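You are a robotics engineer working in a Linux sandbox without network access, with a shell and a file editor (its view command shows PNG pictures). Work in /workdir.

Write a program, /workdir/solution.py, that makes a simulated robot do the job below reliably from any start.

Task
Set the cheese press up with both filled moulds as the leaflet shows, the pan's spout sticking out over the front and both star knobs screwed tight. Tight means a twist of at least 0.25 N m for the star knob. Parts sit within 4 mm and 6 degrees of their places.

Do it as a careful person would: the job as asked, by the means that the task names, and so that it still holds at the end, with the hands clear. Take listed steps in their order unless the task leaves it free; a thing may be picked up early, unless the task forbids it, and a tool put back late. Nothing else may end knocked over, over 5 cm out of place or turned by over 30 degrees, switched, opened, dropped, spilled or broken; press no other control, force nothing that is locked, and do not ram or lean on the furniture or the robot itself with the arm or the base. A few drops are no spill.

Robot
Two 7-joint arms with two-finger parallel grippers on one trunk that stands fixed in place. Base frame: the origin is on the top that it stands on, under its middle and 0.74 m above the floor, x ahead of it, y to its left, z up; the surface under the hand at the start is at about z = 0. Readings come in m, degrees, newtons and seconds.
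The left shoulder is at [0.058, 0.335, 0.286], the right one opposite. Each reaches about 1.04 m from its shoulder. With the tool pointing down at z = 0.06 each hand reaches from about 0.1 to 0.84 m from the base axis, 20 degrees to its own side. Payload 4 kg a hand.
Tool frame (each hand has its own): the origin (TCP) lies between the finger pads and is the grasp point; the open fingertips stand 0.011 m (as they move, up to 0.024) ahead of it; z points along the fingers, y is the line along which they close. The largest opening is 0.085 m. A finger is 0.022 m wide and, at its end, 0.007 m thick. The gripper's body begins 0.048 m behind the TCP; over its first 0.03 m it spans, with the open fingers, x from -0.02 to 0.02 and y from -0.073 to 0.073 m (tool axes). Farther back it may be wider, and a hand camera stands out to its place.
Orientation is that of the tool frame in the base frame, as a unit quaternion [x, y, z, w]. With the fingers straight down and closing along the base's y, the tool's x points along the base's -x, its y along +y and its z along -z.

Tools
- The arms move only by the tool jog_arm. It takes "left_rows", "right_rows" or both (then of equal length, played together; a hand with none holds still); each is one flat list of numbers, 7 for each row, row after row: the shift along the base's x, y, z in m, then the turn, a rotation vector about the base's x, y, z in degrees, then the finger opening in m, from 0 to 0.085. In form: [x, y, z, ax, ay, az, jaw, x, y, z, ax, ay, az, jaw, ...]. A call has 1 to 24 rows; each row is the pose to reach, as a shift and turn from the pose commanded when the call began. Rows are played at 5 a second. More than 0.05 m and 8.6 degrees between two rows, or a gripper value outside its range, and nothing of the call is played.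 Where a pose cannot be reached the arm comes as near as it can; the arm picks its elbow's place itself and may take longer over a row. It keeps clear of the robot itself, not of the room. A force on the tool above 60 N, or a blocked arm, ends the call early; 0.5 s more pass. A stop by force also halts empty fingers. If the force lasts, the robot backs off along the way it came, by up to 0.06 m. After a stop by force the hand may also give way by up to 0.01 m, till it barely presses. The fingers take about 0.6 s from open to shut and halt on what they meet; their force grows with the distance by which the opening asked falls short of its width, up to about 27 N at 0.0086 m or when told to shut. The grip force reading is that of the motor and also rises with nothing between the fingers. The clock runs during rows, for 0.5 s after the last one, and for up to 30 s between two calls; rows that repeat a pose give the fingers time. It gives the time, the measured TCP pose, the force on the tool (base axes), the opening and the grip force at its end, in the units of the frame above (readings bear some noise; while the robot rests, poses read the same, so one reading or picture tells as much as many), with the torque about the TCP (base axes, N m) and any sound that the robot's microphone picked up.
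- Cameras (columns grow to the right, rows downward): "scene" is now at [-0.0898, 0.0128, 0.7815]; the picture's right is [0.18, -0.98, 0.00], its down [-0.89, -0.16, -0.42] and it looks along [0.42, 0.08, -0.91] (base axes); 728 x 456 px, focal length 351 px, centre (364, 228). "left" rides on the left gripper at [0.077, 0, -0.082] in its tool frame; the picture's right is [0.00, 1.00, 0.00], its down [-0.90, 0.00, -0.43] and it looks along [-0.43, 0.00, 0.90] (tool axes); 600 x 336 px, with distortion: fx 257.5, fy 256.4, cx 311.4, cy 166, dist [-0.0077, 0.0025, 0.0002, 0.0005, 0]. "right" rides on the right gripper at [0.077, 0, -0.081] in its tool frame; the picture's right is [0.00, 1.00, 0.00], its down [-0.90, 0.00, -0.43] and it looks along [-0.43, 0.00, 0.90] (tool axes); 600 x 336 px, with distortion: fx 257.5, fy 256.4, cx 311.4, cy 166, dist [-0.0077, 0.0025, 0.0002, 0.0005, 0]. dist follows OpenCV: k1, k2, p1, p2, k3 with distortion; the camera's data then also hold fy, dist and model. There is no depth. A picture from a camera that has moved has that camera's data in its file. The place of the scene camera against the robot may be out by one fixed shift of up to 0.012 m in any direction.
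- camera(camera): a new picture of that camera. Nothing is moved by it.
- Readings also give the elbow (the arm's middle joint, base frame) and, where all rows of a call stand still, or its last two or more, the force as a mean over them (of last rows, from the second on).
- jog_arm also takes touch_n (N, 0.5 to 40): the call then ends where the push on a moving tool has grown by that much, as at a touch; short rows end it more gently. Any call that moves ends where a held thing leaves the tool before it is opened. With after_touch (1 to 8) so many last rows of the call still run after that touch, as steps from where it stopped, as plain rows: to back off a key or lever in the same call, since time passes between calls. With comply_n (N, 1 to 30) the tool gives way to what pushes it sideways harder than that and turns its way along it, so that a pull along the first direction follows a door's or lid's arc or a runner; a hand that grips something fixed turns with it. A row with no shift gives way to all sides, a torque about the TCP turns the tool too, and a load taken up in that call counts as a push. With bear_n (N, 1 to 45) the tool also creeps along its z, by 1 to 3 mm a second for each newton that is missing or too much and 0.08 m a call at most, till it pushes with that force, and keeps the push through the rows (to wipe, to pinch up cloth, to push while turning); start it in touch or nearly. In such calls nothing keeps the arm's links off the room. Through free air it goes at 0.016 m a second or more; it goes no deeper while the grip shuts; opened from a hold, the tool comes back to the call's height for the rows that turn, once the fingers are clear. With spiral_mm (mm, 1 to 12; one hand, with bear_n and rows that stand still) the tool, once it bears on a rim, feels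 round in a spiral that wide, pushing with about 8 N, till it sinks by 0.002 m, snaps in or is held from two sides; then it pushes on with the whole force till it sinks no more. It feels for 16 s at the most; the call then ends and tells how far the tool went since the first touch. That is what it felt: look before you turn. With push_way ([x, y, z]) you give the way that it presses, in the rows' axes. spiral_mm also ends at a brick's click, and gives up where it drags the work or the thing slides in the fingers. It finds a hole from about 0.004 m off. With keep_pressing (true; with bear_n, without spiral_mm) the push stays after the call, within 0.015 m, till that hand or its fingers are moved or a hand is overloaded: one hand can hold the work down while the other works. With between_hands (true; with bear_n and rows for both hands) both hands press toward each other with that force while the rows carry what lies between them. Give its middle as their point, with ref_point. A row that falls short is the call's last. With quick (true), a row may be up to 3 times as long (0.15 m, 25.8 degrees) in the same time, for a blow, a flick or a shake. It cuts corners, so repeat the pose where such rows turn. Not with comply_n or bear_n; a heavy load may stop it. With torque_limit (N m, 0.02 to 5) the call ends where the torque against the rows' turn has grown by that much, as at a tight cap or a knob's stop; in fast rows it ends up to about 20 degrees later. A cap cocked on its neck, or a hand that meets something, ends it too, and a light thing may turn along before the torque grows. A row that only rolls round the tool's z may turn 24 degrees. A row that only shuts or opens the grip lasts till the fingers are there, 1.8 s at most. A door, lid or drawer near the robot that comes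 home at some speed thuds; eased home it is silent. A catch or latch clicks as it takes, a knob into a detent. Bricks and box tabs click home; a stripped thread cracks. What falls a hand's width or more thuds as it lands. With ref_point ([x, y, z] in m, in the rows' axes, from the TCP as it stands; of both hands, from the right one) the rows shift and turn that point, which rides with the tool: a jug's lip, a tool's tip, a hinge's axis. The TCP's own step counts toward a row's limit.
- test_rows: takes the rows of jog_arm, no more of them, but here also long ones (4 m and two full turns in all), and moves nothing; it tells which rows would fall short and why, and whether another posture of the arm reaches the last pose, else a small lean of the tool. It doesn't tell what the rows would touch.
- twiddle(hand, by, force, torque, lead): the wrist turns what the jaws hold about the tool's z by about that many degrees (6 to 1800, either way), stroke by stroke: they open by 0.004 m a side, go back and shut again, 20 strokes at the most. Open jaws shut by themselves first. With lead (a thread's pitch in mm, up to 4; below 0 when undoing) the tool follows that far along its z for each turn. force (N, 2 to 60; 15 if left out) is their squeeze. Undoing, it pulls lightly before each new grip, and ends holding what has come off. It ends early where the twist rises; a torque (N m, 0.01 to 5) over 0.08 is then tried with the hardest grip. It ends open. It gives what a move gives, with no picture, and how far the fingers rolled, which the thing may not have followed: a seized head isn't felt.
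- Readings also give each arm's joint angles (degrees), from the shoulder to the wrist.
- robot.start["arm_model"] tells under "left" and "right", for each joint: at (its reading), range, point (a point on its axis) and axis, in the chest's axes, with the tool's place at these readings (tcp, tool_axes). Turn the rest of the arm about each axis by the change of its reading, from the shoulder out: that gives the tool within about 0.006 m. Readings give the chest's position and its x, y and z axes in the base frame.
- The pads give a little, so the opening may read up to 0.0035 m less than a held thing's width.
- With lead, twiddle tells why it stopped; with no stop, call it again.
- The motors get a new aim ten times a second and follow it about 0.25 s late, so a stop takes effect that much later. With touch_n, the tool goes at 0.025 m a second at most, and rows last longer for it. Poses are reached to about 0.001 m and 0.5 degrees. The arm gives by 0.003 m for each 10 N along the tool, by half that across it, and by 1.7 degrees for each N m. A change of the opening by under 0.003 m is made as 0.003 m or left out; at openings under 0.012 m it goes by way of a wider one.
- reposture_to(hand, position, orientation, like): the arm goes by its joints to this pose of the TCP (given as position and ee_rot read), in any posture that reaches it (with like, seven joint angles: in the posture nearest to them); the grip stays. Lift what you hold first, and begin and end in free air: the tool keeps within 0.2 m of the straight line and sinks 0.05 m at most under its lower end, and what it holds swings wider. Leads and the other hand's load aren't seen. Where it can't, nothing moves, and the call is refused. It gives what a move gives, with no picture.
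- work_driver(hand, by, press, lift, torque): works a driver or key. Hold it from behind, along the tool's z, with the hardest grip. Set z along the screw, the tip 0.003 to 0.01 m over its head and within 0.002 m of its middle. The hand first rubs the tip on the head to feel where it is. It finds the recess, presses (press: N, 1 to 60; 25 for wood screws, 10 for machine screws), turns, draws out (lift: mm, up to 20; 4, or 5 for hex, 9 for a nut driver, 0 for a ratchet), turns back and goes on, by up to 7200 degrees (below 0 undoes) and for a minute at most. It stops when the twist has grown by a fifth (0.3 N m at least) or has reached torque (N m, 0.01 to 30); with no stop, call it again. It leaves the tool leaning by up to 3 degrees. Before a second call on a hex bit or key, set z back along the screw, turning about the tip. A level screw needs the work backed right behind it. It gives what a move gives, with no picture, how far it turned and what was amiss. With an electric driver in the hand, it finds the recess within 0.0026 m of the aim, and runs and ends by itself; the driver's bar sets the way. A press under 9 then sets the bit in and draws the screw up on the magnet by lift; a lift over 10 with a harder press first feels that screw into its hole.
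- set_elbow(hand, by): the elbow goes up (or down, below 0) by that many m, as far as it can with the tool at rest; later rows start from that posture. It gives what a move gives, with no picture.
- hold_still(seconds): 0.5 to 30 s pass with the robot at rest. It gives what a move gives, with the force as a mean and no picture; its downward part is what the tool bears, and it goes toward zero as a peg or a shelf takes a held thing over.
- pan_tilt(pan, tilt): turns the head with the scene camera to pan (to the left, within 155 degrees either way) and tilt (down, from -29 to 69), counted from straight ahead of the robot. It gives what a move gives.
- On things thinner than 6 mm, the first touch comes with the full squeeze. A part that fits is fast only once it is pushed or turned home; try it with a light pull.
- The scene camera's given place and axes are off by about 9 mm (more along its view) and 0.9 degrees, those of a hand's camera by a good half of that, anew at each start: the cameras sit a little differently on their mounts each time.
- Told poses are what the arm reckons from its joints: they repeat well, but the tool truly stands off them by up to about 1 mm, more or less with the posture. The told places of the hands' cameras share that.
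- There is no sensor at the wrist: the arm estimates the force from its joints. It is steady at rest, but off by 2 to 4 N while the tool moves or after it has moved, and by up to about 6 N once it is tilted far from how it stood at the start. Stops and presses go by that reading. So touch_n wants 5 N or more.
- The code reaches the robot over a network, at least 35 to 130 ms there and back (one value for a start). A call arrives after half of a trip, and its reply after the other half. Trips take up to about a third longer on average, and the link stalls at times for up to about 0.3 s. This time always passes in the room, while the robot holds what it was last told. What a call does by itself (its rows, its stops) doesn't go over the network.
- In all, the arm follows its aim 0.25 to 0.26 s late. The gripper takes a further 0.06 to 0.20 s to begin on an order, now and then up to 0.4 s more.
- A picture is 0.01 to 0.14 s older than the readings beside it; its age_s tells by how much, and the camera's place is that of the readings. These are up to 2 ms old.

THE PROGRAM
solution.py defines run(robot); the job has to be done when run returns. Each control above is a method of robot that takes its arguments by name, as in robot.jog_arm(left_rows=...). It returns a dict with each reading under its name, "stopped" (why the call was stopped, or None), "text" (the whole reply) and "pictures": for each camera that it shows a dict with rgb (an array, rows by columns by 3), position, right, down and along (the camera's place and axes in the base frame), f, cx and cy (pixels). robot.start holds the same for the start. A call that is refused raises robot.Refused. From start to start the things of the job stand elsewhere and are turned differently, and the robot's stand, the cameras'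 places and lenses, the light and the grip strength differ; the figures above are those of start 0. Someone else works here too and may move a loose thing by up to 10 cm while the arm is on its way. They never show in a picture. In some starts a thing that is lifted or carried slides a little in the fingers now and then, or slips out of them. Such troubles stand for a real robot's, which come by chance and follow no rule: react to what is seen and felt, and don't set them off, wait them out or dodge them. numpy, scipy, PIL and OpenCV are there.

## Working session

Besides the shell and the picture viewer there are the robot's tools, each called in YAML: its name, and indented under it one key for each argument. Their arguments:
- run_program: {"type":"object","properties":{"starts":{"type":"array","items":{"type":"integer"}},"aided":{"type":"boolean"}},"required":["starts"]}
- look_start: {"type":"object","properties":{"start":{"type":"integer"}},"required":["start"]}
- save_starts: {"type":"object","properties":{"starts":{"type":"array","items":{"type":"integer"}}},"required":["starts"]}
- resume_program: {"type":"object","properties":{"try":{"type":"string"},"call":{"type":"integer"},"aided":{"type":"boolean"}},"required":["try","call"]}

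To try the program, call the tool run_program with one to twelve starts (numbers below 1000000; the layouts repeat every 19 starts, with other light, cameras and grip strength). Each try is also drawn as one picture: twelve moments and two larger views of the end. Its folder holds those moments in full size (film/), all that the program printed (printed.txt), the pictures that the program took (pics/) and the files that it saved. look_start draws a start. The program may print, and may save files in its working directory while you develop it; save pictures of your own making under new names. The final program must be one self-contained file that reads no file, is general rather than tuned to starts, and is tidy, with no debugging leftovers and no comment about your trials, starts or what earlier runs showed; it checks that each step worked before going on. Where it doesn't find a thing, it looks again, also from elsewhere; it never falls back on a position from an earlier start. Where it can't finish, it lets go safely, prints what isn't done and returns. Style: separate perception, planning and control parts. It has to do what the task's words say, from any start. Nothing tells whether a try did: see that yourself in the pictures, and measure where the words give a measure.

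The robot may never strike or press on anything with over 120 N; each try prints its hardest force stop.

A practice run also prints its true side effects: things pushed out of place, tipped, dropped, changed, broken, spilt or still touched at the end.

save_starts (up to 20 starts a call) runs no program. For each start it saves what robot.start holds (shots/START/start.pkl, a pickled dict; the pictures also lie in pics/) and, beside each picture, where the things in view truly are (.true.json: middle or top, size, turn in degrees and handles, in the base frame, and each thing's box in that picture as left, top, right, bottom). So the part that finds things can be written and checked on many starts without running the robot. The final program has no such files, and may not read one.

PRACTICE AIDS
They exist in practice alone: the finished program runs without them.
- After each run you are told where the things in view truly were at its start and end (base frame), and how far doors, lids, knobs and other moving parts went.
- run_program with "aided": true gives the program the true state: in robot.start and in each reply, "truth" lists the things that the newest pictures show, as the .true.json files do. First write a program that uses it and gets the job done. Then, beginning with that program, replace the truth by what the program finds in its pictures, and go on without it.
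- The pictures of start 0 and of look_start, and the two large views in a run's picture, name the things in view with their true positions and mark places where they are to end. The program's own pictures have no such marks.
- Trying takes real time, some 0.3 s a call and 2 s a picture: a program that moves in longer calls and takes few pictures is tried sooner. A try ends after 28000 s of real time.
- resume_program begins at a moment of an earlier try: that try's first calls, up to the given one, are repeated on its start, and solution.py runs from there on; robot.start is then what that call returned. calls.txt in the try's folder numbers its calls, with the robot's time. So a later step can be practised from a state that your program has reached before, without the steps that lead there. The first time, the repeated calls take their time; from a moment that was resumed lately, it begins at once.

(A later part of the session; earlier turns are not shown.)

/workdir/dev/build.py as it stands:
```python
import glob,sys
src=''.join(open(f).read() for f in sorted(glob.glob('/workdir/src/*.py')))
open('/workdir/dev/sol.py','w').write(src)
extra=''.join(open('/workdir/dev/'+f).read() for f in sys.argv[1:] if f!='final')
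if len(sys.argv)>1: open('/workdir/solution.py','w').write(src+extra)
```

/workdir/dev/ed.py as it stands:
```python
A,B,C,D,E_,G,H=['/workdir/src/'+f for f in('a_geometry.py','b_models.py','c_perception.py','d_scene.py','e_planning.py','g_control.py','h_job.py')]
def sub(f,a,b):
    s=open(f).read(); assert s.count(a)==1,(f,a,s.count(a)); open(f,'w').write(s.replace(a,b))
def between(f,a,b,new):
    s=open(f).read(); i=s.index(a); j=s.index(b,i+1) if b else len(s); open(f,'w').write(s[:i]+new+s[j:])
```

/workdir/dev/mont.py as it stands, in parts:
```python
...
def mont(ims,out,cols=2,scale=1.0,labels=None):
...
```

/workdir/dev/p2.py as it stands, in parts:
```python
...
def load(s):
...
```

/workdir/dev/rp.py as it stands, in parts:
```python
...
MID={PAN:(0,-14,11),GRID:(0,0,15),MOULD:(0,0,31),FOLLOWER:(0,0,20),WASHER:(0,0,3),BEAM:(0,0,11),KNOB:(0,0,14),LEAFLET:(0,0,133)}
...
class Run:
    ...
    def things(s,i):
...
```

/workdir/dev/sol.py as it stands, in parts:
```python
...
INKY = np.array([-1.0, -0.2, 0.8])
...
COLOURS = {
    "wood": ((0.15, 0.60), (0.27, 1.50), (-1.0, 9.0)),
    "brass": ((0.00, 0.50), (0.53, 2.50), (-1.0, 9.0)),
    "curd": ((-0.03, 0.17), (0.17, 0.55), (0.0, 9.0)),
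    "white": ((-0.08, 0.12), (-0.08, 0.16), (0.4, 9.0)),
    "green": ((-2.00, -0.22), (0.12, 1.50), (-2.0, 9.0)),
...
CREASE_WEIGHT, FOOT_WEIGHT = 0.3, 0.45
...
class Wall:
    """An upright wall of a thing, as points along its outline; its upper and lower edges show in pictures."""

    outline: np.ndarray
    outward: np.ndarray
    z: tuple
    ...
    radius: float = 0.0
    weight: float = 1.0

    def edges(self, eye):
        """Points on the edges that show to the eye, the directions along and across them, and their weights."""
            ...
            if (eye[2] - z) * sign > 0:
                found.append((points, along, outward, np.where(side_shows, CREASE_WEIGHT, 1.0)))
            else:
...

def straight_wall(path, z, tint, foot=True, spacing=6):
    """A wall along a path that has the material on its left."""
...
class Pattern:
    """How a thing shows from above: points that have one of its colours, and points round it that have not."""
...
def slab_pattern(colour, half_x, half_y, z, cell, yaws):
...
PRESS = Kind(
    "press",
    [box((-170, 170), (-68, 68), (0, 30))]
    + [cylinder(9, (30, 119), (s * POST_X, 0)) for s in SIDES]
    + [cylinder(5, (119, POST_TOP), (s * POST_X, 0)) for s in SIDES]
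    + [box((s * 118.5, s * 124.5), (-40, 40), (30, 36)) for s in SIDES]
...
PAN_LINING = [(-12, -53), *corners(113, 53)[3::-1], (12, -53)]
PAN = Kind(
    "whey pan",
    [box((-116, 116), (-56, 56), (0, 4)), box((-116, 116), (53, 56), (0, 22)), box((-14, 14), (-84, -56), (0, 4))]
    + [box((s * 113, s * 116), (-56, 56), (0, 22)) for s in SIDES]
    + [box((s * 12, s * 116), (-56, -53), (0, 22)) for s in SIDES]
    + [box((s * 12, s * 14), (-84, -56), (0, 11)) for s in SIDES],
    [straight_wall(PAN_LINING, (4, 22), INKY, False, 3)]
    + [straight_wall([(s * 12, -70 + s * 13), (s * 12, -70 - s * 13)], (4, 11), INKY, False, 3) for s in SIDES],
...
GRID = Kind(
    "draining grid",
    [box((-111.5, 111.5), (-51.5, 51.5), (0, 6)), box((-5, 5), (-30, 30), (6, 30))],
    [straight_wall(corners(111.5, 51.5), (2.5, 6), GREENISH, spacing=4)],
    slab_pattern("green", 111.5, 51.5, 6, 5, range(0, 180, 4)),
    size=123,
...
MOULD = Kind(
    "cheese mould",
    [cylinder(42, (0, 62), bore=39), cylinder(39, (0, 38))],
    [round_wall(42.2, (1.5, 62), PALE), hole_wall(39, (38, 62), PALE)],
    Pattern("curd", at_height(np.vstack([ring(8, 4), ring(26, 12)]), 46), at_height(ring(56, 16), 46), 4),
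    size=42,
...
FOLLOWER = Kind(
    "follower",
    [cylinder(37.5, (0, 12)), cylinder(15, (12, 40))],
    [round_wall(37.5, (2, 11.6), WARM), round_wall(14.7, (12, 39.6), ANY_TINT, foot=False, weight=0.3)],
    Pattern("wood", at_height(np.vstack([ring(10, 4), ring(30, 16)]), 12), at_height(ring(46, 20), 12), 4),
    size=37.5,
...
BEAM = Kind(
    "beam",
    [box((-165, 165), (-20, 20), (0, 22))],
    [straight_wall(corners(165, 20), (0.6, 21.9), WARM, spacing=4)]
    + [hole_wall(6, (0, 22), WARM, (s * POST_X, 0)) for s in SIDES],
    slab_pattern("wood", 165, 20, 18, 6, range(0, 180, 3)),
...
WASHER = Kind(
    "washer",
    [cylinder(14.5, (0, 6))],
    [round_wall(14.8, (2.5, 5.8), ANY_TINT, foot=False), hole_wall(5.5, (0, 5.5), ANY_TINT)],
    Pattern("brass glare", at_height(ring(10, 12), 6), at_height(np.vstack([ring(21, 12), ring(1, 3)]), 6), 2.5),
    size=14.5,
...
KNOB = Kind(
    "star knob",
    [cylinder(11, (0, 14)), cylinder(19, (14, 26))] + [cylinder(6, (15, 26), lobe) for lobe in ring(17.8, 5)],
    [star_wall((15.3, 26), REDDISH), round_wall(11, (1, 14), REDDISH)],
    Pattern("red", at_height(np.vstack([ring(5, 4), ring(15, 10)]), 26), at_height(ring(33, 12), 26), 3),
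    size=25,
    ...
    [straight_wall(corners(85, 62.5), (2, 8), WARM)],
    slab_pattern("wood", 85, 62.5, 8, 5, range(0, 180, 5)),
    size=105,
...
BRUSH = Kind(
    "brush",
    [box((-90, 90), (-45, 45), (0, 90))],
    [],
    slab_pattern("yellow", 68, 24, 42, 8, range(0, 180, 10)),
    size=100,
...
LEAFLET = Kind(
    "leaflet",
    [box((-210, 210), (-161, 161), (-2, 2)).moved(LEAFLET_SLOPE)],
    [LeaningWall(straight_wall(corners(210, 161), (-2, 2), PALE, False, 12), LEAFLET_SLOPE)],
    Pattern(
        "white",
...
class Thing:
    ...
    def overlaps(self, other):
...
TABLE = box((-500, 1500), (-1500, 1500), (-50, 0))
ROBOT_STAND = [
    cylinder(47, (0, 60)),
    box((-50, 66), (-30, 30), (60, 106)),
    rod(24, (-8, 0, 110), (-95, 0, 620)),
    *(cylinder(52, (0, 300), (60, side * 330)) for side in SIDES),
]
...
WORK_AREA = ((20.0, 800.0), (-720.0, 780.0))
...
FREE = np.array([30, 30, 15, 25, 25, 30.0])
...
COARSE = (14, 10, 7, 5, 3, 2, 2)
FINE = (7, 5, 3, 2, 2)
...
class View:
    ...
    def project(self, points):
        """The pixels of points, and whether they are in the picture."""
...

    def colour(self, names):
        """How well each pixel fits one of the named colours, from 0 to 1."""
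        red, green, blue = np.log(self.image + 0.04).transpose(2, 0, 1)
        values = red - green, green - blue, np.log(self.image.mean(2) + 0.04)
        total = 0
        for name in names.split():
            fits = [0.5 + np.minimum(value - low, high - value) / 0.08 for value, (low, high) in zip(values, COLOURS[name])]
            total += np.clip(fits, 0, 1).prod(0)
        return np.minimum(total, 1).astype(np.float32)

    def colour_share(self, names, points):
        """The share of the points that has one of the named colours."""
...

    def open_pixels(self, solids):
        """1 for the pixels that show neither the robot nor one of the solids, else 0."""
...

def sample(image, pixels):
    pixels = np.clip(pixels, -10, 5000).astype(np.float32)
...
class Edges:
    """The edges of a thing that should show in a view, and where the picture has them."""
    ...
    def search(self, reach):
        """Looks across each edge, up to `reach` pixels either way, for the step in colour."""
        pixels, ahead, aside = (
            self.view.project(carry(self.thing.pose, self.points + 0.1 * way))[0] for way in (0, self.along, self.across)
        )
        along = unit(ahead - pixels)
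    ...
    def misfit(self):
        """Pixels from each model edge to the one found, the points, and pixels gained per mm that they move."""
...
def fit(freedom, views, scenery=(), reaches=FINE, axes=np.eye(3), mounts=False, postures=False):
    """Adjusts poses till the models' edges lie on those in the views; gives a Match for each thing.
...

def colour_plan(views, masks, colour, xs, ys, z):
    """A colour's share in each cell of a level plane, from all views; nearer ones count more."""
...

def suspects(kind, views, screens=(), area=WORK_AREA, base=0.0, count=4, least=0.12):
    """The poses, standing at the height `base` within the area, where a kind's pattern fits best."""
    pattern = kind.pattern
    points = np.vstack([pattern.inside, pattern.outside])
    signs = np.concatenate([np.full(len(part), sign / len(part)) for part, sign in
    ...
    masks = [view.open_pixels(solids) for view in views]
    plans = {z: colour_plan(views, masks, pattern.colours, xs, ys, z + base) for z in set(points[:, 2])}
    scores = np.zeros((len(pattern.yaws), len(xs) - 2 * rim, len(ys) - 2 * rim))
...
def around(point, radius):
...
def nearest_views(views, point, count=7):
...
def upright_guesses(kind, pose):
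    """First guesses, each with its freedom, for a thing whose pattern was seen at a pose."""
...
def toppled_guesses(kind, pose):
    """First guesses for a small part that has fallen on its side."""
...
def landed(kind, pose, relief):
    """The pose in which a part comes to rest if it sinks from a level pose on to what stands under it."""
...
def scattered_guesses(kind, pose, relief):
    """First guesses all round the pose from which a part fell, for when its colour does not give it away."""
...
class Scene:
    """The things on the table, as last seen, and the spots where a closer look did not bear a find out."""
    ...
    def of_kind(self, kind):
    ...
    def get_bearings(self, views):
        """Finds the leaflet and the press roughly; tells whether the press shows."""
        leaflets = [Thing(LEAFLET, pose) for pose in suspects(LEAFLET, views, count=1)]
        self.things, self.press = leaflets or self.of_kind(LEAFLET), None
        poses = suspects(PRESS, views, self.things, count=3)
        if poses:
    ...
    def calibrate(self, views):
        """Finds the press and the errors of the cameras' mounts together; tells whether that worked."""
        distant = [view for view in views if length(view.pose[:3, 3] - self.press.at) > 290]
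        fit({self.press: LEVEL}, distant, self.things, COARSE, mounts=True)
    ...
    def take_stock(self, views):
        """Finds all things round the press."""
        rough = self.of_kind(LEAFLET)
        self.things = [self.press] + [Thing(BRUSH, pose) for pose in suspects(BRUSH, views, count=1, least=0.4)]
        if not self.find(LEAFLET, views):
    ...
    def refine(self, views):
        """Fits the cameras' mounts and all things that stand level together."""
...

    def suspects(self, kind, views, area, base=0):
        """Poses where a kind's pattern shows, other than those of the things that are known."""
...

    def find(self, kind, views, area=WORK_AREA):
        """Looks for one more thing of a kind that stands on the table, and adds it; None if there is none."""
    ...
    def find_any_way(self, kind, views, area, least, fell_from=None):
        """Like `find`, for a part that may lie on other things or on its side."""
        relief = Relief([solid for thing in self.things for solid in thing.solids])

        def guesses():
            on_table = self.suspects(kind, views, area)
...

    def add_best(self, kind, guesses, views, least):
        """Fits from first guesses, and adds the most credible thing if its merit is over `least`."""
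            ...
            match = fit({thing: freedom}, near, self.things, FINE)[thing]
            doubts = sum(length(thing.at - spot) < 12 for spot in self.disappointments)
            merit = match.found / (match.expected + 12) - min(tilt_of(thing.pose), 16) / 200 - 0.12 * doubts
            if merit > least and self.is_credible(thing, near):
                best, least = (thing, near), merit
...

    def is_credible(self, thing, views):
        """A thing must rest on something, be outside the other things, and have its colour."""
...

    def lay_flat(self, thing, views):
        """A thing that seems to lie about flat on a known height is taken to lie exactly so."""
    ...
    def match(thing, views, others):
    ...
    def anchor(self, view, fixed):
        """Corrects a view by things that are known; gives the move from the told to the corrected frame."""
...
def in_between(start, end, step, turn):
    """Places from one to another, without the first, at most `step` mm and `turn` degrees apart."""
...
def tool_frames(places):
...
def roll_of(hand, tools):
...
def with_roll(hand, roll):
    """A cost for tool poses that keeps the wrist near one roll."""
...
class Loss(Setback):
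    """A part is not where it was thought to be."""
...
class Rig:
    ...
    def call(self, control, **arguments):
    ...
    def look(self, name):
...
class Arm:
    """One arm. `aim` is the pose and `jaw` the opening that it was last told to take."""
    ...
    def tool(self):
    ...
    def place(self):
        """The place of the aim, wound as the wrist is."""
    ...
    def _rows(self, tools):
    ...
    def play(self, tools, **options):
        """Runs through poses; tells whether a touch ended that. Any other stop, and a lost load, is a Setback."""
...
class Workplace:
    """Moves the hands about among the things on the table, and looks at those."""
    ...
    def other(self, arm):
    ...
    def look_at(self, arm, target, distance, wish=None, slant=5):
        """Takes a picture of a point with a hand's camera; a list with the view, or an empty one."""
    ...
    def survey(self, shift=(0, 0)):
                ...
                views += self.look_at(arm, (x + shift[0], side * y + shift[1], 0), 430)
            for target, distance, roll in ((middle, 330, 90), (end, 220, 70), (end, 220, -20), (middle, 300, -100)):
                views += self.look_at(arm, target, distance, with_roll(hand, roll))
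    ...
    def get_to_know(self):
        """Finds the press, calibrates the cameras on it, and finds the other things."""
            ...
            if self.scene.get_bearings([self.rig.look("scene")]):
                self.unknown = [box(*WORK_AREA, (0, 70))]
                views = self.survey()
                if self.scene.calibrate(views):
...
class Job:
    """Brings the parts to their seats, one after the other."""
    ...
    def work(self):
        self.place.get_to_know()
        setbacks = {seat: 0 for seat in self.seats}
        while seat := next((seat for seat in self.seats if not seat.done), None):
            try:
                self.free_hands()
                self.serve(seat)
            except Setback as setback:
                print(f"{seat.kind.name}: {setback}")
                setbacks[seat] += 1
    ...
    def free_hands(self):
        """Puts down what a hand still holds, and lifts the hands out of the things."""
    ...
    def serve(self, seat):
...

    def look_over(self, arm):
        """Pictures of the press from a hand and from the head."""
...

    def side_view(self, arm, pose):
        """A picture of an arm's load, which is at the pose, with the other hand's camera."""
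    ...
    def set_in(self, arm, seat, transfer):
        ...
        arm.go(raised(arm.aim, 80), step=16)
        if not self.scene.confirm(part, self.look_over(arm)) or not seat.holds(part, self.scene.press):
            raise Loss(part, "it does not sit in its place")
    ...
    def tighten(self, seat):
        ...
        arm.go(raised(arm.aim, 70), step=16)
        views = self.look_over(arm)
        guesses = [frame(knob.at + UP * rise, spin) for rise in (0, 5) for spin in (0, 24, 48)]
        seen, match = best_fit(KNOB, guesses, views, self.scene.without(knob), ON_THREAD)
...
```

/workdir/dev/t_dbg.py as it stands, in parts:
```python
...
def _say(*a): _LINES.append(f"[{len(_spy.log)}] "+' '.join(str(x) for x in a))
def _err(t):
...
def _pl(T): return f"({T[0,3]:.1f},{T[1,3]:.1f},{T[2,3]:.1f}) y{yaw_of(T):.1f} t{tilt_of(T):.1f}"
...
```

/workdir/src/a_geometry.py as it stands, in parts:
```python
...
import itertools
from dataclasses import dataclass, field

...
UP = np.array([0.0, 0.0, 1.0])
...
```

View /workdir/runs/017_start27/film.png

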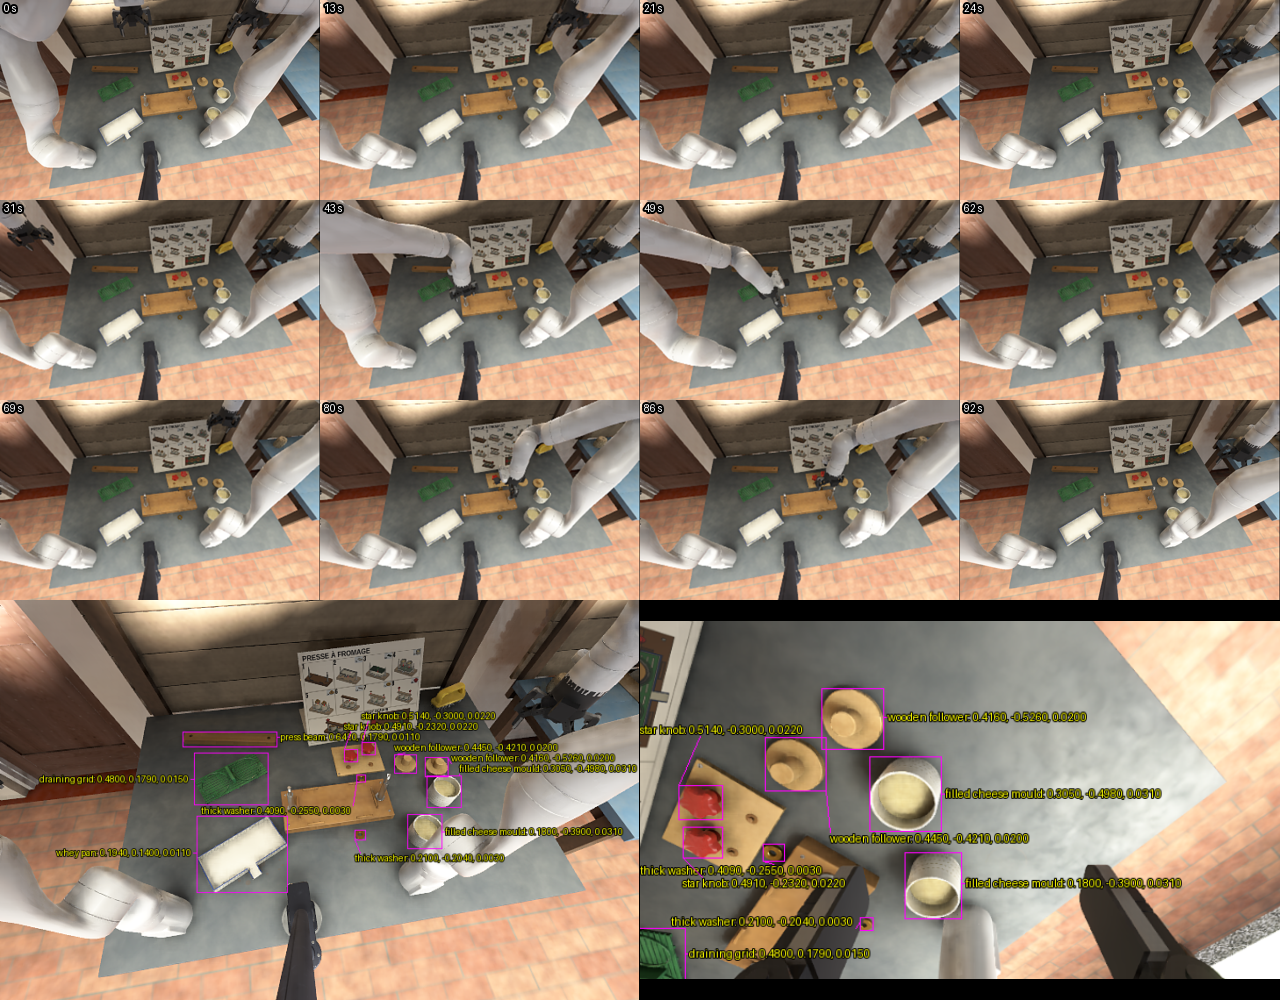

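```bash
cd /workdir/dev && cat > q1.py <<'E'
from rp import *
R=Run('017_start23'); S=R.S; V=R.survey
print([t.kind.name for t in S.things])
ims=[];lab=[]
for kind,at in ((FOLLOWER,(182,-34,0)),(WASHER,(124,-405,0))):
    print([p[:2,3].round() for p in suspects(kind,V,S.screens,around(at,60),0,4,0.0)], [p[:2,3].round() for p in S.suspects(kind,V,WORK_AREA)])
    t=Thing(kind,frame(at)); near=nearest_views(V,t.at+UP*kind.height/2)
    print([(v.i,round(S.match(t,[v],S.things).share,2),round(float(v.colour_share(kind.pattern.colours,carry(t.pose,kind.pattern.inside))),2)) for v in near],S.is_credible(t,near))
    for v in near[:5]:
        p=v.project(t.at)[0].astype(int); im=cv2.copyMakeBorder(v.raw,80,80,80,80,0)[p[1]:p[1]+160,p[0]:p[0]+160]; ims.append(im.copy()); lab.append(str(v.i))
        c=sample(v.image,v.project(carry(t.pose,kind.pattern.inside))[0][None])[0]; l=np.log(c+.04)
        print('  ',v.i,np.median(l[:,0]-l[:,1]).round(2),np.median(l[:,1]-l[:,2]).round(2),np.median(np.log(c.mean(1)+.04)).round(2))
mont(ims,'/workdir/v/a.png',5,1.3,lab)
E
python q1.py
```

```text
['press', 'brush', 'leaflet', 'peg board', 'beam', 'whey pan', 'draining grid', 'cheese mould', 'cheese mould', 'follower', 'star knob', 'star knob', 'washer']
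[array([190., -30.]), array([122., -94.])] [array([728., 104.]), array([ 516., -208.]), array([464.,  76.])]
[(37, np.float64(0.77), 0.32), (72, np.float64(0.77), 0.38), (41, np.float64(0.77), 0.25), (76, np.float64(0.8), 0.25), (64, np.float64(0.81), 0.28), (80, np.float64(0.91), 0.35), (29, np.float64(0.77), 0.26)] True
   37 0.05 0.26 0.78
   72 0.14 0.26 0.61
   41 0.11 0.25 0.7
   76 0.1 0.25 0.77
   64 0.12 0.26 0.77
[array([ 124., -402.]), array([  74., -460.]), array([  64., -422.]), array([  96., -452.])] [array([ 125., -405.]), array([  55., -432.]), array([358., 382.]), array([748., 625.]), array([ 72., 428.]), array([752., 608.]), array([ 138., -532.]), array([292., 210.]), array([158., -50.]), array([172.,  -8.]), array([412., 365.])]
[(52, np.float64(0.86), 1.0), (80, np.float64(0.86), 1.0)] True
   52 0.02 0.26 0.88
   80 0.26 0.67 0.19
```

View /workdir/v/a.png

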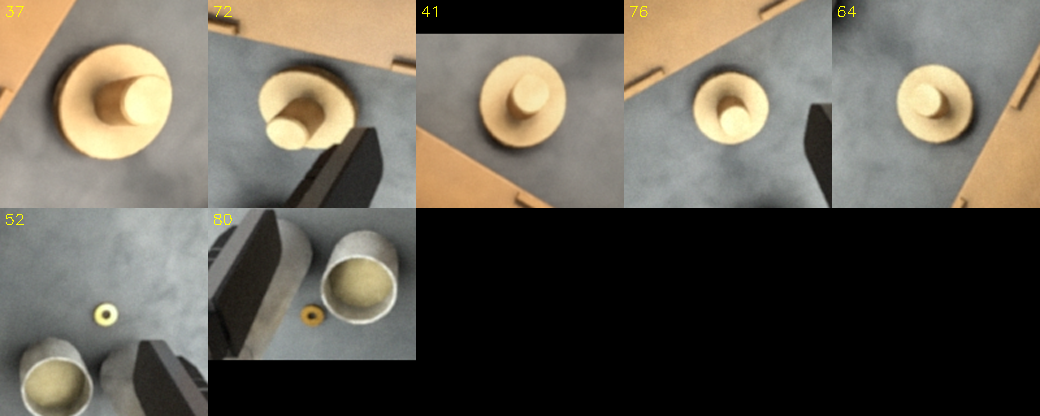

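```bash
cd /workdir/dev && python - <<'E'
from ed import *
sub(B,'''    "brass":''','''    "bleached": ((0.03, 0.30), (0.15, 0.60), (0.45, 9.0)),
    "brass":''')
sub(B,'Pattern("wood", at_height(np.vstack([ring(10, 4), ring(30, 16)]), 12), at_height(ring(46, 20), 12), 4)','Pattern("wood bleached", at_height(np.vstack([ring(10, 4), ring(30, 16)]), 12), at_height(ring(46, 20), 12), 4)')
sub(B,'slab_pattern("wood", 85','slab_pattern("wood bleached", 85')
sub(C,"def suspects(kind, views, screens=(), area=WORK_AREA, base=0.0, count=4, least=0.12):\n    \"\"\"The poses, standing at the height `base` within the area, where a kind's pattern fits best.\"\"\"\n    pattern = kind.pattern\n",
"def suspects(pattern, views, screens=(), area=WORK_AREA, base=0.0, count=4, least=0.12):\n    \"\"\"The poses, standing at the height `base` within the area, where a pattern fits best.\"\"\"\n")
sub(D,"suspects(LEAFLET, views","suspects(LEAFLET.pattern, views")
sub(D,"suspects(PRESS, views","suspects(PRESS.pattern, views")
sub(D,"suspects(BRUSH, views","suspects(BRUSH.pattern, views")
sub(A,"from dataclasses import dataclass, field","from dataclasses import dataclass, field, replace")
between(D,"    def suspects(self","    def find(self",'''    def relief(self):
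        return Relief([solid for thing in self.things for solid in thing.solids])

    def suspects(self, kind, views, area, base=0, any_colour=False):
        """Poses where a kind's pattern shows, and where no known thing stands."""
        pattern = replace(kind.pattern, colours=" ".join(COLOURS)) if any_colour else kind.pattern
        relief, twins = self.relief(), self.of_kind(kind)
        poses = [pose for pose in suspects(pattern, views, self.screens, area, base, 40)
                 if base - kind.size < relief.under(pose[:3, 3], 16) and relief.under(pose[:3, 3]) < base + 12
                 and not any(apart(pose, twin.pose) < kind.size and abs(twin.at[2] - base) < 30 for twin in twins)]
        return poses[: 12 if kind is WASHER else 4]

''')
between(D,"        relief = Relief([solid for thing in self.things for solid in thing.solids])\n\n        def guesses","    def add_best",'''        relief = self.relief()

        def guesses():
            for base, any_colour in ((0, False), (32, False), (60, False), (95, False), (141, False), (0, True)):
                poses = self.suspects(kind, views, area, base, any_colour)
                for pose in poses[: 3 if base else None]:
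                    yield from upright_guesses(kind, pose)
                    yield landed(kind, pose, relief), FREE
                for pose in poses[: 1 if base else 3]:
                    yield from toppled_guesses(kind, pose)
            if fell_from is not None:
                yield from scattered_guesses(kind, fell_from, relief)

        return self.add_best(kind, guesses(), views, least)

''')
between(D,"            doubts = sum(","            if merit > least",'''            merit = match.found / (match.expected + 10) - self.doubt(thing, near)
''')
sub(D,"self.is_credible(thing, near)","self.is_possible(thing)")
between(D,"    def is_credible(self","    def lay_flat",'''    def doubt(self, thing, views):
        """What speaks against a find: its tilt, a wrong colour, and earlier disappointments at that spot."""
        points = carry(thing.pose, thing.kind.pattern.inside)
        discoloured = max(view.colour_share(thing.kind.pattern.colours, points) for view in views) < 0.3
        disappointments = sum(length(thing.at - spot) < 12 for spot in self.disappointments)
        return min(tilt_of(thing.pose), 16) / 200 + 0.2 * discoloured + 0.12 * disappointments

    def is_possible(self, thing):
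        """A thing must be outside the other things, and a part must rest on something."""
        skin = thing.skin(8)
        if skin[:, 2].min() < -6 or any(thing.overlaps(other) for other in self.things):
            return False
        ground = [TABLE, *ROBOT_STAND, *(solid for other in self.things for solid in other.solids)]
        return thing.kind is LEAFLET or (within(skin - 10 * UP, ground) & ~within(skin + 6 * UP, ground)).any()

''')
between(C,"    def colour(self, names):","    def open_pixels",'''    def colour(self, names):
        """How well each pixel fits one of the named colours, from 0 to 1."""
        return colour_fit(self.image, names)

    def colour_share(self, names, points):
        """The share of the points that has one of the named colours."""
        return colour_fit(sample(self.image, self.project(points)[0][None]), names).mean()

''')
sub(C,"def sample(image, pixels):",'''def colour_fit(image, names):
    red, green, blue = np.log(image + 0.04).transpose(2, 0, 1)
    values = red - green, green - blue, np.log(image.mean(2) + 0.04)
    total = 0
    for name in names.split():
        fits = [0.5 + np.minimum(value - low, high - value) / 0.08 for value, (low, high) in zip(values, COLOURS[name])]
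        total += np.clip(fits, 0, 1).prod(0)
    return np.minimum(total, 1).astype(np.float32)


def sample(image, pixels):''')
between(C,"def colour_plan(","def suspects(",'''def colour_plan(views, masks, colour_maps, xs, ys, z):
    """A colour's share in each cell of a level plane, from all views; nearer ones count more."""
    points = lattice(xs, ys, [z])[:, :, 0]
    total, weight = np.full(points.shape[:2], 0.25e-3), np.full(points.shape[:2], 1e-3)
    for view, mask, colour_map in zip(views, masks, colour_maps):
        pixels, shown = view.project(points)
        distance = np.maximum(length(points - view.pose[:3, 3]), 400)
        nearness = shown * sample(mask, pixels) * (view.focal[0] / distance) ** 2
        total += nearness * sample(colour_map, pixels)
        weight += nearness
    return total / weight


''')
sub(C,"    plans = {z: colour_plan(views, masks, pattern.colours,","    colour_maps = [colour_fit(view.image, pattern.colours) for view in views]\n    plans = {z: colour_plan(views, masks, colour_maps,")
between(C,"    def colour(self, names):","    def colour_share","")
# survey stays above the posts
sub(H,"(end, 220, 70), (end, 220, -20)","(end, 262, 70), (end, 262, -20)")
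sub(H,"                self.unknown = [box(*WORK_AREA, (0, 70))]\n","")
sub(D,"length(view.pose[:3, 3] - self.press.at) > 290","length(view.pose[:3, 3] - self.press.at) > 325")
sub(H,'''        self.place.get_to_know()
        setbacks''','''        setbacks''')
sub(H,'''                self.free_hands()
                self.serve(seat)''','''                self.free_hands()
                if self.place.unknown:
                    self.place.get_to_know()
                self.serve(seat)''')
E
python build.py; cat > q1.py <<'E'
from rp import *
R=Run('017_start23'); S=R.S; V=R.survey
for p in S.suspects(WASHER,V,WORK_AREA)[:1]:
  for pose,fr in upright_guesses(WASHER,p):
    near=nearest_views(V,carry(pose,UP*3)); t=Thing(WASHER,pose)
    a=fit({t:fr},near[:4],(),COARSE[:4])[t]; at=t.at.round(1); m=fit({t:fr},near,S.things,FINE)[t]
    print([v.i for v in near],round(a.share,2),at,t.at.round(1),round(tilt_of(t.pose)),round(m.found),round(m.expected),S.doubt(t,near),S.is_possible(t))
print(S.find(FOLLOWER,V).at)
E
python q1.py
```

```text
[52, 80] 0.5 [ 131.8 -398.9    0. ] [ 131.2 -397.8    0. ] 0 37 70 0.0 True
[52, 80] 0.8 [ 123.  -401.9   -0.8] [ 122.8 -401.7   -0.9] 33 59 71 0.08 False
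[52, 80] 0.76 [ 124. -402.   -1.] [ 123.1 -401.7   -1.1] 31 60 71 0.08 False
[52, 80] 0.68 [ 120.1 -402.3   -1.4] [ 120.4 -402.1   -0.2] 44 55 70 0.08 False
[52, 80] 0.45 [ 126.4 -402.8   -7.2] [ 129.4 -404.    -3.6] 37 45 71 0.08 False
[52, 80] 0.51 [ 128.2 -403.7    1.2] [ 125.5 -403.8    0.2] 15 60 71 0.07355901276958166 True
[182.   -34.28   0.  ]
```

```bash
cd /workdir/dev && python - <<'E'
from ed import *
sub(C,'''for the step in colour."""
''','''for the step in colour."""
        apparent = self.thing.kind.size * self.view.focal[0] / length(self.thing.at - self.view.pose[:3, 3])
        reach = int(np.clip(0.42 * apparent, 2, reach))
''')
E
python build.py; python q1.py; cat > q4.py <<'E'
"stock test on the surveys of runs"
from rp import *
for name in sys.argv[1:]:
    R=Run(name,False); S=Scene(); V=R.survey; t0=time.time()
    S.get_bearings(V[:1]); ok=S.calibrate(V); S.take_stock(V); S.refine(V)
    T=[t for v in V for t in R.things(v.i)]; out=[]
    for t in S.things:
        c=[u for u in T if u.kind is t.kind]
        if c:
            u=min(c,key=lambda u:length(u.at-t.at)); e=length(carry(u.pose,MID[u.kind])-carry(t.pose,MID[u.kind]))
            out.append(f"{t.kind.name[-4:]}{e:.1f}"+(f"t{tilt_of(t.pose):.0f}" if tilt_of(t.pose)>.1 else ''))
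    print(name,ok,S.press.at.round(1),len(S.things),f"{time.time()-t0:.0f}s",*out,flush=True)
E
(python q4.py 017_start23 017_start24 017_start25 017_start26 016_start2 015_start0 > /tmp/a.txt) & python q4.py 017_start28 017_start29 017_start31 016_start4 016_start10 015_start3; wait; cat /tmp/a.txt
```

```text
[52, 80] 0.92 [ 124.2 -404.8    0. ] [ 124.2 -404.8    0. ] 0 71 71 0.0 True
[52, 80] 0.92 [ 124.4 -404.6    0.3] [ 124.4 -404.6    0.3] 3 72 72 0.015243440044399972 True
[52, 80] 0.76 [ 125.2 -403.8    4.5] [ 125.3 -403.9    4.2] 21 57 71 0.08 True
[52, 80] 0.92 [ 124.3 -404.6    0.3] [ 124.3 -404.6    0.3] 3 72 72 0.014332767033100215 True
[52, 80] 0.92 [ 124.3 -404.6    0.3] [ 124.3 -404.6    0.3] 3 71 71 0.01454768521658537 True
[52, 80] 0.92 [ 124.4 -404.6    0.3] [ 124.4 -404.6    0.3] 3 72 72 0.01556631648403888 True
[182.   -34.28   0.  ]
017_start28 True [265.1 199.9   0. ] 15 25s beam0.9  pan0.1 grid0.2 ould1.1 ould1.0 ower1.2 ower1.3 knob0.7 knob0.2 sher0.9 sher0.2
017_start29 True [ 315.  -150.8    0. ] 15 32s beam1.4  pan0.5 grid0.9 ould1.7 ould1.2 ower1.4 ower1.1 knob0.8 knob1.2 sher1.1 sher0.6
017_start31 True [315.2 149.5   0. ] 15 25s beam1.1  pan0.8 grid0.3 ould0.5 ould1.5 ower1.3 ower1.2 knob0.6 knob0.9 sher0.7 sher1.1t29
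016_start4 True [315.5 -50.1   0. ] 15 25s beam1.5  pan2.0 grid1.4 ould0.7 ould0.1 ower0.4 ower1.3 knob0.1 knob1.3 sher1.0 sher0.4
016_start10 True [ 314.8 -150.2    0. ] 15 26s beam0.9  pan0.4 grid0.2 ould1.4 ould0.9 ower0.9 ower0.9 knob0.5 knob0.2 sher0.3 sher0.6
015_start3 True [315.2 249.6   0. ] 15 24s beam1.6  pan0.4 grid0.9 ould1.4 ould0.6 ower2.1 ower0.7 knob0.6 knob0.7 sher0.4 sher1.7
017_start23 True [315.5 -50.1   0. ] 15 24s beam1.5  pan2.3 grid1.2 ould0.1 ould0.9 ower1.3 ower0.3 knob0.1 knob1.3 sher0.3 sher1.1
017_start24 True [315.4 -49.9   0. ] 15 24s beam2.2  pan1.1 grid1.6 ould0.9 ould0.1 ower1.4 ower1.0 knob1.1 knob0.2 sher0.5 sher0.9
017_start25 True [315. 250.   0.] 15 25s beam1.2  pan0.8 grid0.5 ould0.1 ould1.3 ower0.8 ower0.8 knob0.4 knob0.5 sher0.3 sher1.0
017_start26 True [314.8  50.    0. ] 15 25s beam1.2  pan1.2 grid0.2 ould1.4 ould1.1 ower0.6 ower1.0 knob0.5 knob1.5 sher0.9 sher0.9
016_start2 True [314.8  50.4   0. ] 15 25s beam0.9  pan1.0 grid1.3 ould0.3 ould0.8 ower0.6 ower0.8 knob0.8 knob1.1 sher0.5 sher0.9t23
015_start0 True [264.8  -0.3   0. ] 15 25s beam0.8  pan0.7 grid0.7 ould1.4 ould1.2 ower1.3 ower0.4 knob0.3 knob1.0 sher0.4 sher0.3
```

```bash
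cd /workdir && cat > dev/an.py <<'E'
"near misses in traces"
import sys,re,glob,numpy as np
for pat in sys.argv[1:]:
  for f in sorted(glob.glob(f'/workdir/runs/{pat}/trace.txt')):
    print('==',f.split('/')[-2]); kind=''
    for l in open(f):
        l=l.rstrip(); flag=False
        if '] plan' in l:
            kind=l.split('plan ')[1][:12]; c=float(re.search(r'cost (\S+)',l)[1]); flag=c>2.5
        m=re.search(r'err\[(.*?)\] tilt (\S+)/(\S+)',l)
        if m:
            e=np.array(m[1].split(),float); lim=3.4 if 'knob' in kind else 2.0
            flag|=np.linalg.norm(e[:2])>lim or abs(e[2])>2.0 or abs(float(m[2])-float(m[3]))>2.6
            s=[(float(a),float(b)) for a,b in re.findall(r"'(\d\.\d\d)/(\d+)'",l)]
            flag|=sum(a*b for a,b in s)/max(1,sum(b for a,b in s))<0.5
        flag|='False' in l or 'spiral' in l or 'heard' in l or ('>>' in l and 'done' not in l and 'set up' not in l) or 'sank' in l or 'felt' in l
        m=re.search(r'lower left (\S+)',l)
        if m: flag|=float(m[1])>(6.2 if 'knob' in kind else 1.5)
        if '* jog' in l and 'stopped' not in l: flag=True
        if flag: print(' ',kind[:8],re.sub(r'\s+',' ',l.split(' slack')[0])[:170])
E
python dev/an.py '017*'; sed -n 20,33p runs/017_start23/trace.txt | cut -c1-170
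```

```text
== 017_start23
  whey pan [120] confirm whey pan True (315.3,-50.8,30.0) y-89.7 t0.0 ['0.83/50', '0.88/123'] err[ 1.3 -1.9 0. ] tilt 0.0/0
  draining [152] lower left 16.7 [0.2 0.3] [ 1.9 0.4 -1.5]
  draining [153] * jog_arm ['the left tool went since the first touch: [-0.0002, -0.0024, -0.0013]'] [317. -53. 68.9] [3.5, 3.0, 6.4]
  draining [160] >> draining grid: it does not sit in its place
  follower [484] >> Giving up: a follower is nowhere to be seen
== 017_start24
  draining [149] lower left 10.8 [ 0.7 -0.6] [2.2 2.2 1.7]
  draining [150] * jog_arm ['the left tool went since the first touch: [0.0004, 0.0021, -0.0114]', 'stopped in row 2 (left hand): it sank and bears again, or is held from two sides;
  washer ( [387] confirm washer True (316.4,-189.9,141.0) y-0.1 t0.0 ['0.60/31', '0.09/27'] err[0.4 0.1 0. ] tilt 0.0/0
  star kno [544] >> star knob: screwing was stopped: the grip shut on nothing
  star kno [545] >> star knob: the right arm was stopped: stopped in row 2 (right hand): the held thing left the tool; the commanded pose is now the measured one
== 017_start25
  washer ( [386] held True (317.8,109.9,175.0) y-60.0 t0.7 ['0.66/25', '0.55/11'] err[2.7 0.9 4. ] tilt 0.7/0
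  washer ( [402] plan washer (198.8,249.0,0.0) y0.0 t0.0 right lean 24 to (314.9,390.0,141.0) y75.0 t0.0 open 42 cost 5.66 t 527.4
  washer ( [442] confirm washer True (314.2,389.7,141.0) y75.0 t0.0 ['0.46/32', '0.35/32'] err[ 0.2 -0.3 0. ] tilt 0.0/0
== 017_start26
  whey pan [89] confirm whey pan True (323.8,377.0,0.0) y-101.5 t0.0 ['0.93/100'] err[ 0. -2.2 0. ] tilt 0.0/0
  whey pan [94] confirm whey pan False (323.8,377.0,0.0) y-101.5 t0.0 ['0.00/71'] err[ 23. -60.2 0. ] tilt 0.0/0
  whey pan [94] >> whey pan: it is not where it was
  whey pan [120] confirm whey pan True (301.4,439.3,0.0) y-101.3 t0.0 ['0.83/52'] err[0.7 2. 0. ] tilt 0.0/0
  whey pan [134] >> whey pan: the whey pan slipped out of the left hand
  whey pan [179] held True (315.2,51.5,51.8) y-89.3 t1.0 ['0.53/22', '0.86/116'] err[ 0.2 2.1 -0.2] tilt 1.0/1
  follower [337] confirm follower True (317.8,105.5,78.0) y44.8 t0.0 ['0.49/50', '0.66/24'] err[2.8 0.5 0. ] tilt 0.0/0
  washer ( [438] * jog_arm ['heard: thud', 'stopped in row 13 (left hand): the held thing left the tool; the commanded pose is now the measured one'] [ 314.7 -158.6 194.3] [0.4, -0.
  washer ( [438] >> washer: the washer slipped out of the left hand
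== 017_start27
   [72] >> Giving up: the right arm was stopped: stopped in row 2 (right hand): the force on the tool passed its limit at 81 N (the readings are from after the stop); the co
== 017_start28
  follower [248] confirm follower False (363.5,-60.2,0.0) y0.0 t0.0 ['0.00/58'] err[-83.5 14.8 0. ] tilt 0.0/0
  follower [248] >> follower: it is not where it was
== 017_start29
  whey pan [87] confirm whey pan True (173.9,72.6,0.0) y-97.2 t0.0 ['0.93/100'] err[ 0. -2.6 0. ] tilt 0.0/0
  whey pan [90] confirm whey pan True (173.7,72.9,0.0) y-97.3 t0.0 ['0.78/69'] err[-0.2 -2.3 0. ] tilt 0.0/0
  whey pan [113] confirm whey pan True (314.7,-151.9,30.0) y-89.6 t0.0 ['0.91/96', '0.94/148'] err[-0.3 -2. 0. ] tilt 0.0/0
  beam (58 [323] confirm beam False (588.3,134.8,0.0) y81.1 t0.0 ['0.02/82'] err[ 13.3 -77.2 0. ] tilt 0.0/0
  beam (58 [323] >> beam: it is not where it was
  washer ( [409] held True (313.4,-291.8,170.7) y14.7 t3.5 ['0.66/25', '0.00/0'] err[-1.5 -1.7 -1.3] tilt 3.5/0
== 017_start31
  whey pan [90] confirm whey pan True (311.9,486.6,0.0) y-78.3 t0.0 ['0.94/103'] err[ 0.2 -2.2 0. ] tilt 0.0/0
  whey pan [124] confirm whey pan True (315.4,147.2,30.0) y-90.1 t0.0 ['0.79/52', '0.80/31'] err[ 0.4 -2.7 0. ] tilt 0.0/0
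  beam (58 [339] confirm beam False (583.7,485.1,0.0) y94.1 t0.0 ['0.00/93'] err[ 47.7 -34.9 0. ] tilt 0.0/0
  beam (58 [339] >> beam: it is not where it was
  washer ( [436] plan washer (426.9,60.1,7.9) y2.8 t28.8 left lean 24 to (315.3,289.5,141.0) y45.0 t0.0 open 42 cost 4.26 t 576.5
[114]  lower left -0.3 [-0.1 -0.8] [-0.8 -0.8 -2.2]
[120]  confirm whey pan True (315.3,-50.8,30.0) y-89.7 t0.0 ['0.83/50', '0.88/123'] err[ 1.3 -1.9  0. ] tilt 0.0/0
[120] >> whey pan: done
[121] plan draining grid (588.2,254.1,0.0) y79.2 t0.0 left lean 0 to (315.4,-50.4,34.0) y90.1 t0.0 open 26 cost 0.19 t 178.3
[129]  confirm draining grid True (588.0,254.2,0.0) y79.1 t0.0 ['0.96/150'] err[1.  0.2 0. ] tilt 0.0/0
[134]  confirm draining grid True (587.8,254.1,0.0) y79.2 t0.0 ['0.80/114'] err[0.8 0.1 0. ] tilt 0.0/0
[140]  lower left -0.9 [-0.1  0.8] [ 0.7  0.9 -1.1]
[141]  take 9.9 [ 2.8 48.6 -8.8 86.5  9.1 46.  -4.2]
[148]  held True (315.1,-50.0,69.1) y89.9 t0.8 ['0.77/104', '0.92/114'] err[-0.2 -0.   0.1] tilt 0.8/1 slack [ 0.  -0.3  0.3]
[152]   * jog_arm ['stopped in row 3 (left hand): the force on the tool changed by as much as was asked; the commanded pose now li'] [316.8 -50.6  87.7] [1.9, 0.4, -1.5]
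[152]  lower left 16.7 [0.2 0.3] [ 1.9  0.4 -1.5]
[153]   * jog_arm ['the left tool went since the first touch: [-0.0002, -0.0024, -0.0013]'] [317.  -53.   68.9] [3.5, 3.0, 6.4]
[160]  confirm draining grid True (316.4,-52.7,34.0) y89.7 t0.0 ['0.72/62', '0.84/48'] err[0.4 0.3 0. ] tilt 0.0/0
[160] >> draining grid: it does not sit in its place
```

```bash
cd /workdir/dev && cat > q5.py <<'E'
from rp import *
rows=[];ims=[]
for name in '017_start23 017_start24 017_start25 017_start26 017_start28 017_start29 017_start31 015_start0 015_start3 016_start10'.split():
    R=Run(name)
    for i in R.pics:
        if i>100: break
        v=R.view(i)
        if v.name=='scene': continue
        T=[t for t in R.things(i) if t.kind is PAN]
        if not T or T[0].at[2]>1: continue
        t=T[0]; t.pose=frame(t.at,yaw_of(R.S.of_kind(PAN)[0].pose))
        e=Edges(t,v,[])
        if len(e.points)<30 or length(v.pose[:3,3]-t.at)>480: continue
        e.search(4); m,pl,sl=e.misfit(); eye=carry(inverse(t.pose),v.pose[:3,3])
        acr=e.across@t.pose[:3,:3].T; mm=m/(sl*acr).sum(1)
        for nm,sel,ax in (('end+',e.points[:,0]>112.5,0),('end-',e.points[:,0]<-112.5,0),('back',e.points[:,1]>52.5,1),('front',(abs(e.points[:,1]+53)<.5),1)):
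            sel=sel&e.found&(e.points[:,2]>20)
            if sel.sum()>8:
                p=e.points[sel].mean(0); slope=((eye-p)*e.across[sel].mean(0)).sum()/(eye[2]-22)
                rows.append((nm[:3],slope,np.median(mm[sel]),length(eye-p)))
        if name[-2:] in('29','31') and 85<i<95: ims.append(v.raw)
import collections
for nm in('end','bac','fro'):
    r=np.array([x[1:] for x in rows if x[0]==nm])
    for lo,hi in((-9,-.5),(-.5,-.2),(-.2,0),(0,.2),(.2,.5),(.5,9)):
        s=r[(r[:,0]>lo)&(r[:,0]<=hi)]
        if len(s): print(nm,lo,hi,len(s),'towards inside mm',np.median(s[:,1]).round(2),s[:,1].std().round(2),'near',np.median(s[s[:,2]<300,1]).round(2) if (s[:,2]<300).any() else '')
mont(ims,'/workdir/v/a.png',2,1.1,['']*len(ims))
E
python q5.py
```

```text
end -9 -0.5 17 towards inside mm 0.21 0.56 near 0.09
end -0.5 -0.2 11 towards inside mm 0.26 0.68 near 0.86
end -0.2 0 11 towards inside mm 0.34 0.9 near 0.04
end 0 0.2 6 towards inside mm 0.15 0.41 near -0.2
end 0.2 0.5 12 towards inside mm 0.05 0.66 near 0.33
end 0.5 9 16 towards inside mm 0.77 0.98 near 1.18
bac -9 -0.5 8 towards inside mm -0.61 0.43 near -0.73
bac -0.5 -0.2 10 towards inside mm -0.19 0.48 near -0.57
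bac -0.2 0 16 towards inside mm -0.32 0.5 near -0.03
bac 0 0.2 21 towards inside mm -0.46 0.67 near -0.79
bac 0.2 0.5 5 towards inside mm -0.48 0.55 near 
fro -0.5 -0.2 2 towards inside mm 2.51 0.75 near 
fro -0.2 0 1 towards inside mm 2.24 0.0 near 
fro 0 0.2 9 towards inside mm 0.31 0.6 near 
fro 0.2 0.5 14 towards inside mm 0.69 0.61 near 0.44
fro 0.5 9 36 towards inside mm 0.85 0.64 near 0.62
```

View /workdir/v/a.png

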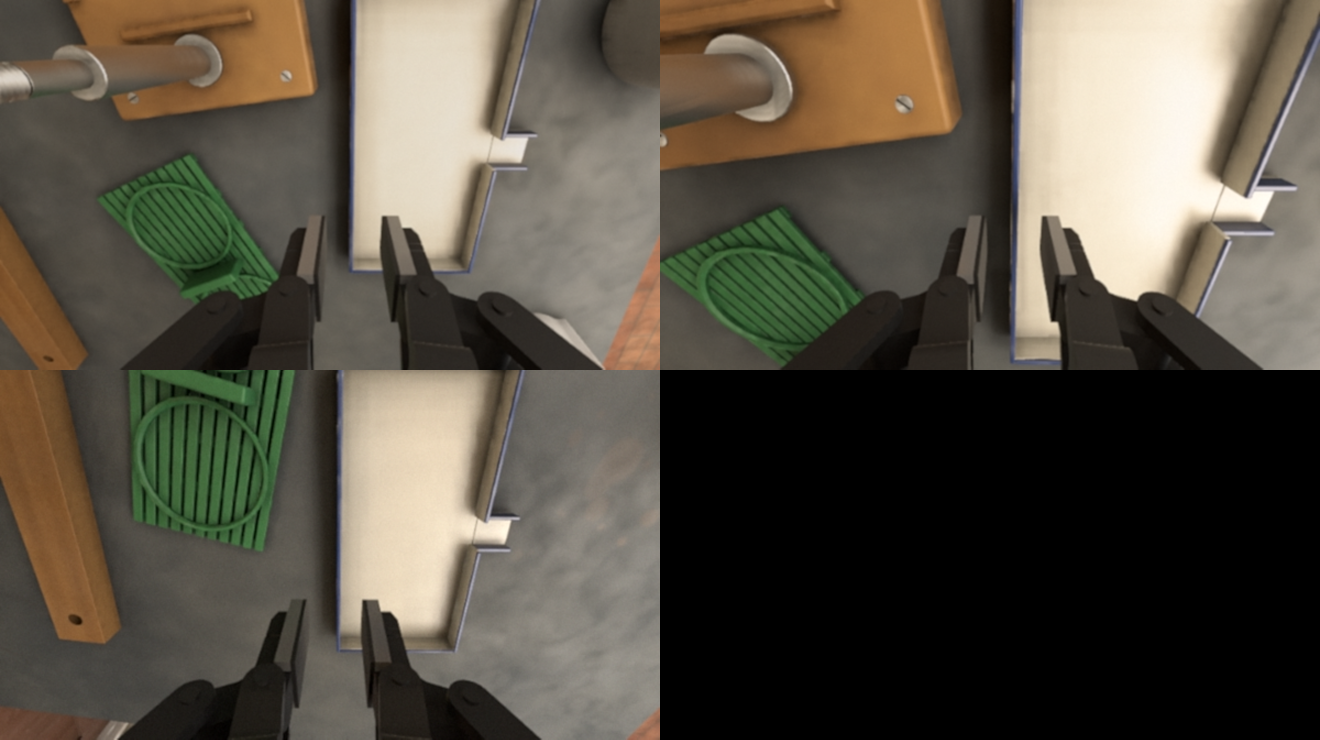

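```bash
cd /workdir/dev && python - <<'E'
from ed import *
sub(B,"    weight: float = 1.0\n","    weight: float = 1.0\n    lip: float = 0.0\n")
sub(B,"its upper and lower edges show in pictures.\"\"\"","its upper and lower edges show in pictures.\n\n    The colour of its top may reach down the wall by `lip`.\n    \"\"\"")
sub(B,"found.append((points, along, outward, np.where(side_shows, CREASE_WEIGHT, 1.0)))","points[side_shows, 2] -= sign * self.lip\n                found.append((points, along, outward, np.where(side_shows, CREASE_WEIGHT, 1.0)))")
sub(B,"[straight_wall(PAN_LINING, (4, 22), INKY, False, 3)]","[replace(straight_wall(PAN_LINING, (4, 22), INKY, False, 3), lip=1.3)]")
between(H,"    def look_over(self, arm):","    def side_view",'''    def look_over(self, arm, part):
        """Pictures of a part that a hand has just left: from where the hand is, from above, and from the head."""
        views = [self.rig.look(arm.hand)]
        views += self.place.look_at(arm, part.at, 270, with_roll(arm.hand, roll_of(arm.hand, arm.tool)))
        views.append(self.rig.look("scene"))
        for view in views:
            self.scene.anchor(view, [self.scene.press, *(other for other in self.seated if other is not part)])
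        return views

''')
sub(H,"self.look_over(arm)) or","self.look_over(arm, part)) or")
sub(H,"views = self.look_over(arm)\n","views = self.look_over(arm, knob)\n")
E
cat > t_drop.py <<'E'

_rng=np.random.default_rng(); _dropped=set(); _follow=Arm.follow
_ODDS={PAN:.45,GRID:.45,MOULD:.35,FOLLOWER:.5,BEAM:.8,WASHER:.6,KNOB:.9}
_set=Job.serve
def _serve(J,seat):
    global _seat
    _seat=seat; return _set(J,seat)
Job.serve=_serve
def _fol(arm,way):
    if arm.load and _seat not in _dropped:
        _dropped.add(_seat)
        if _rng.random()<_ODDS[arm.load.kind]:
            places=[]
            for a,b in itertools.pairwise(way):
                if np.abs(b-a).max()>0.05: places+=places[-1:]+list(in_between(a,b,26,6))
            T=tool_frames(np.array(places)); k=int(_rng.integers(2,len(T)))
            if k>4: arm.play(T[:k-4])
            T=T[max(0,k-4):k+1]; rows=arm._rows(T); r=rows[arm.hand+'_rows']; w=min(arm.opening+14,85)
            for j in range(max(0,len(T)-3),len(T)): r[7*j+6]=w/1000
            part,arm.load=arm.load,None
            arm.rig.call('jog_arm',**rows); arm.aim=arm.tool; arm.jaw=w; part.pose=arm.tool@arm.grip
            raise Loss(part,f'INJECTED at {part.at.round()} row {k}/{len(places)}')
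    _follow(arm,way)
Arm.follow=_fol
_hunt=Workplace.hunt
def _h(W,kind,*a):
    try: _hunt(W,kind,*a)
    finally:
        t=W.scene.things[-1]; _say(' hunted',t.kind.name,_pl(t.pose),_err(t))
Workplace.hunt=_h
E
python build.py t_dbg.py t_drop.py; cd ..; python -c "import solution"
```

```text
(no output)
```

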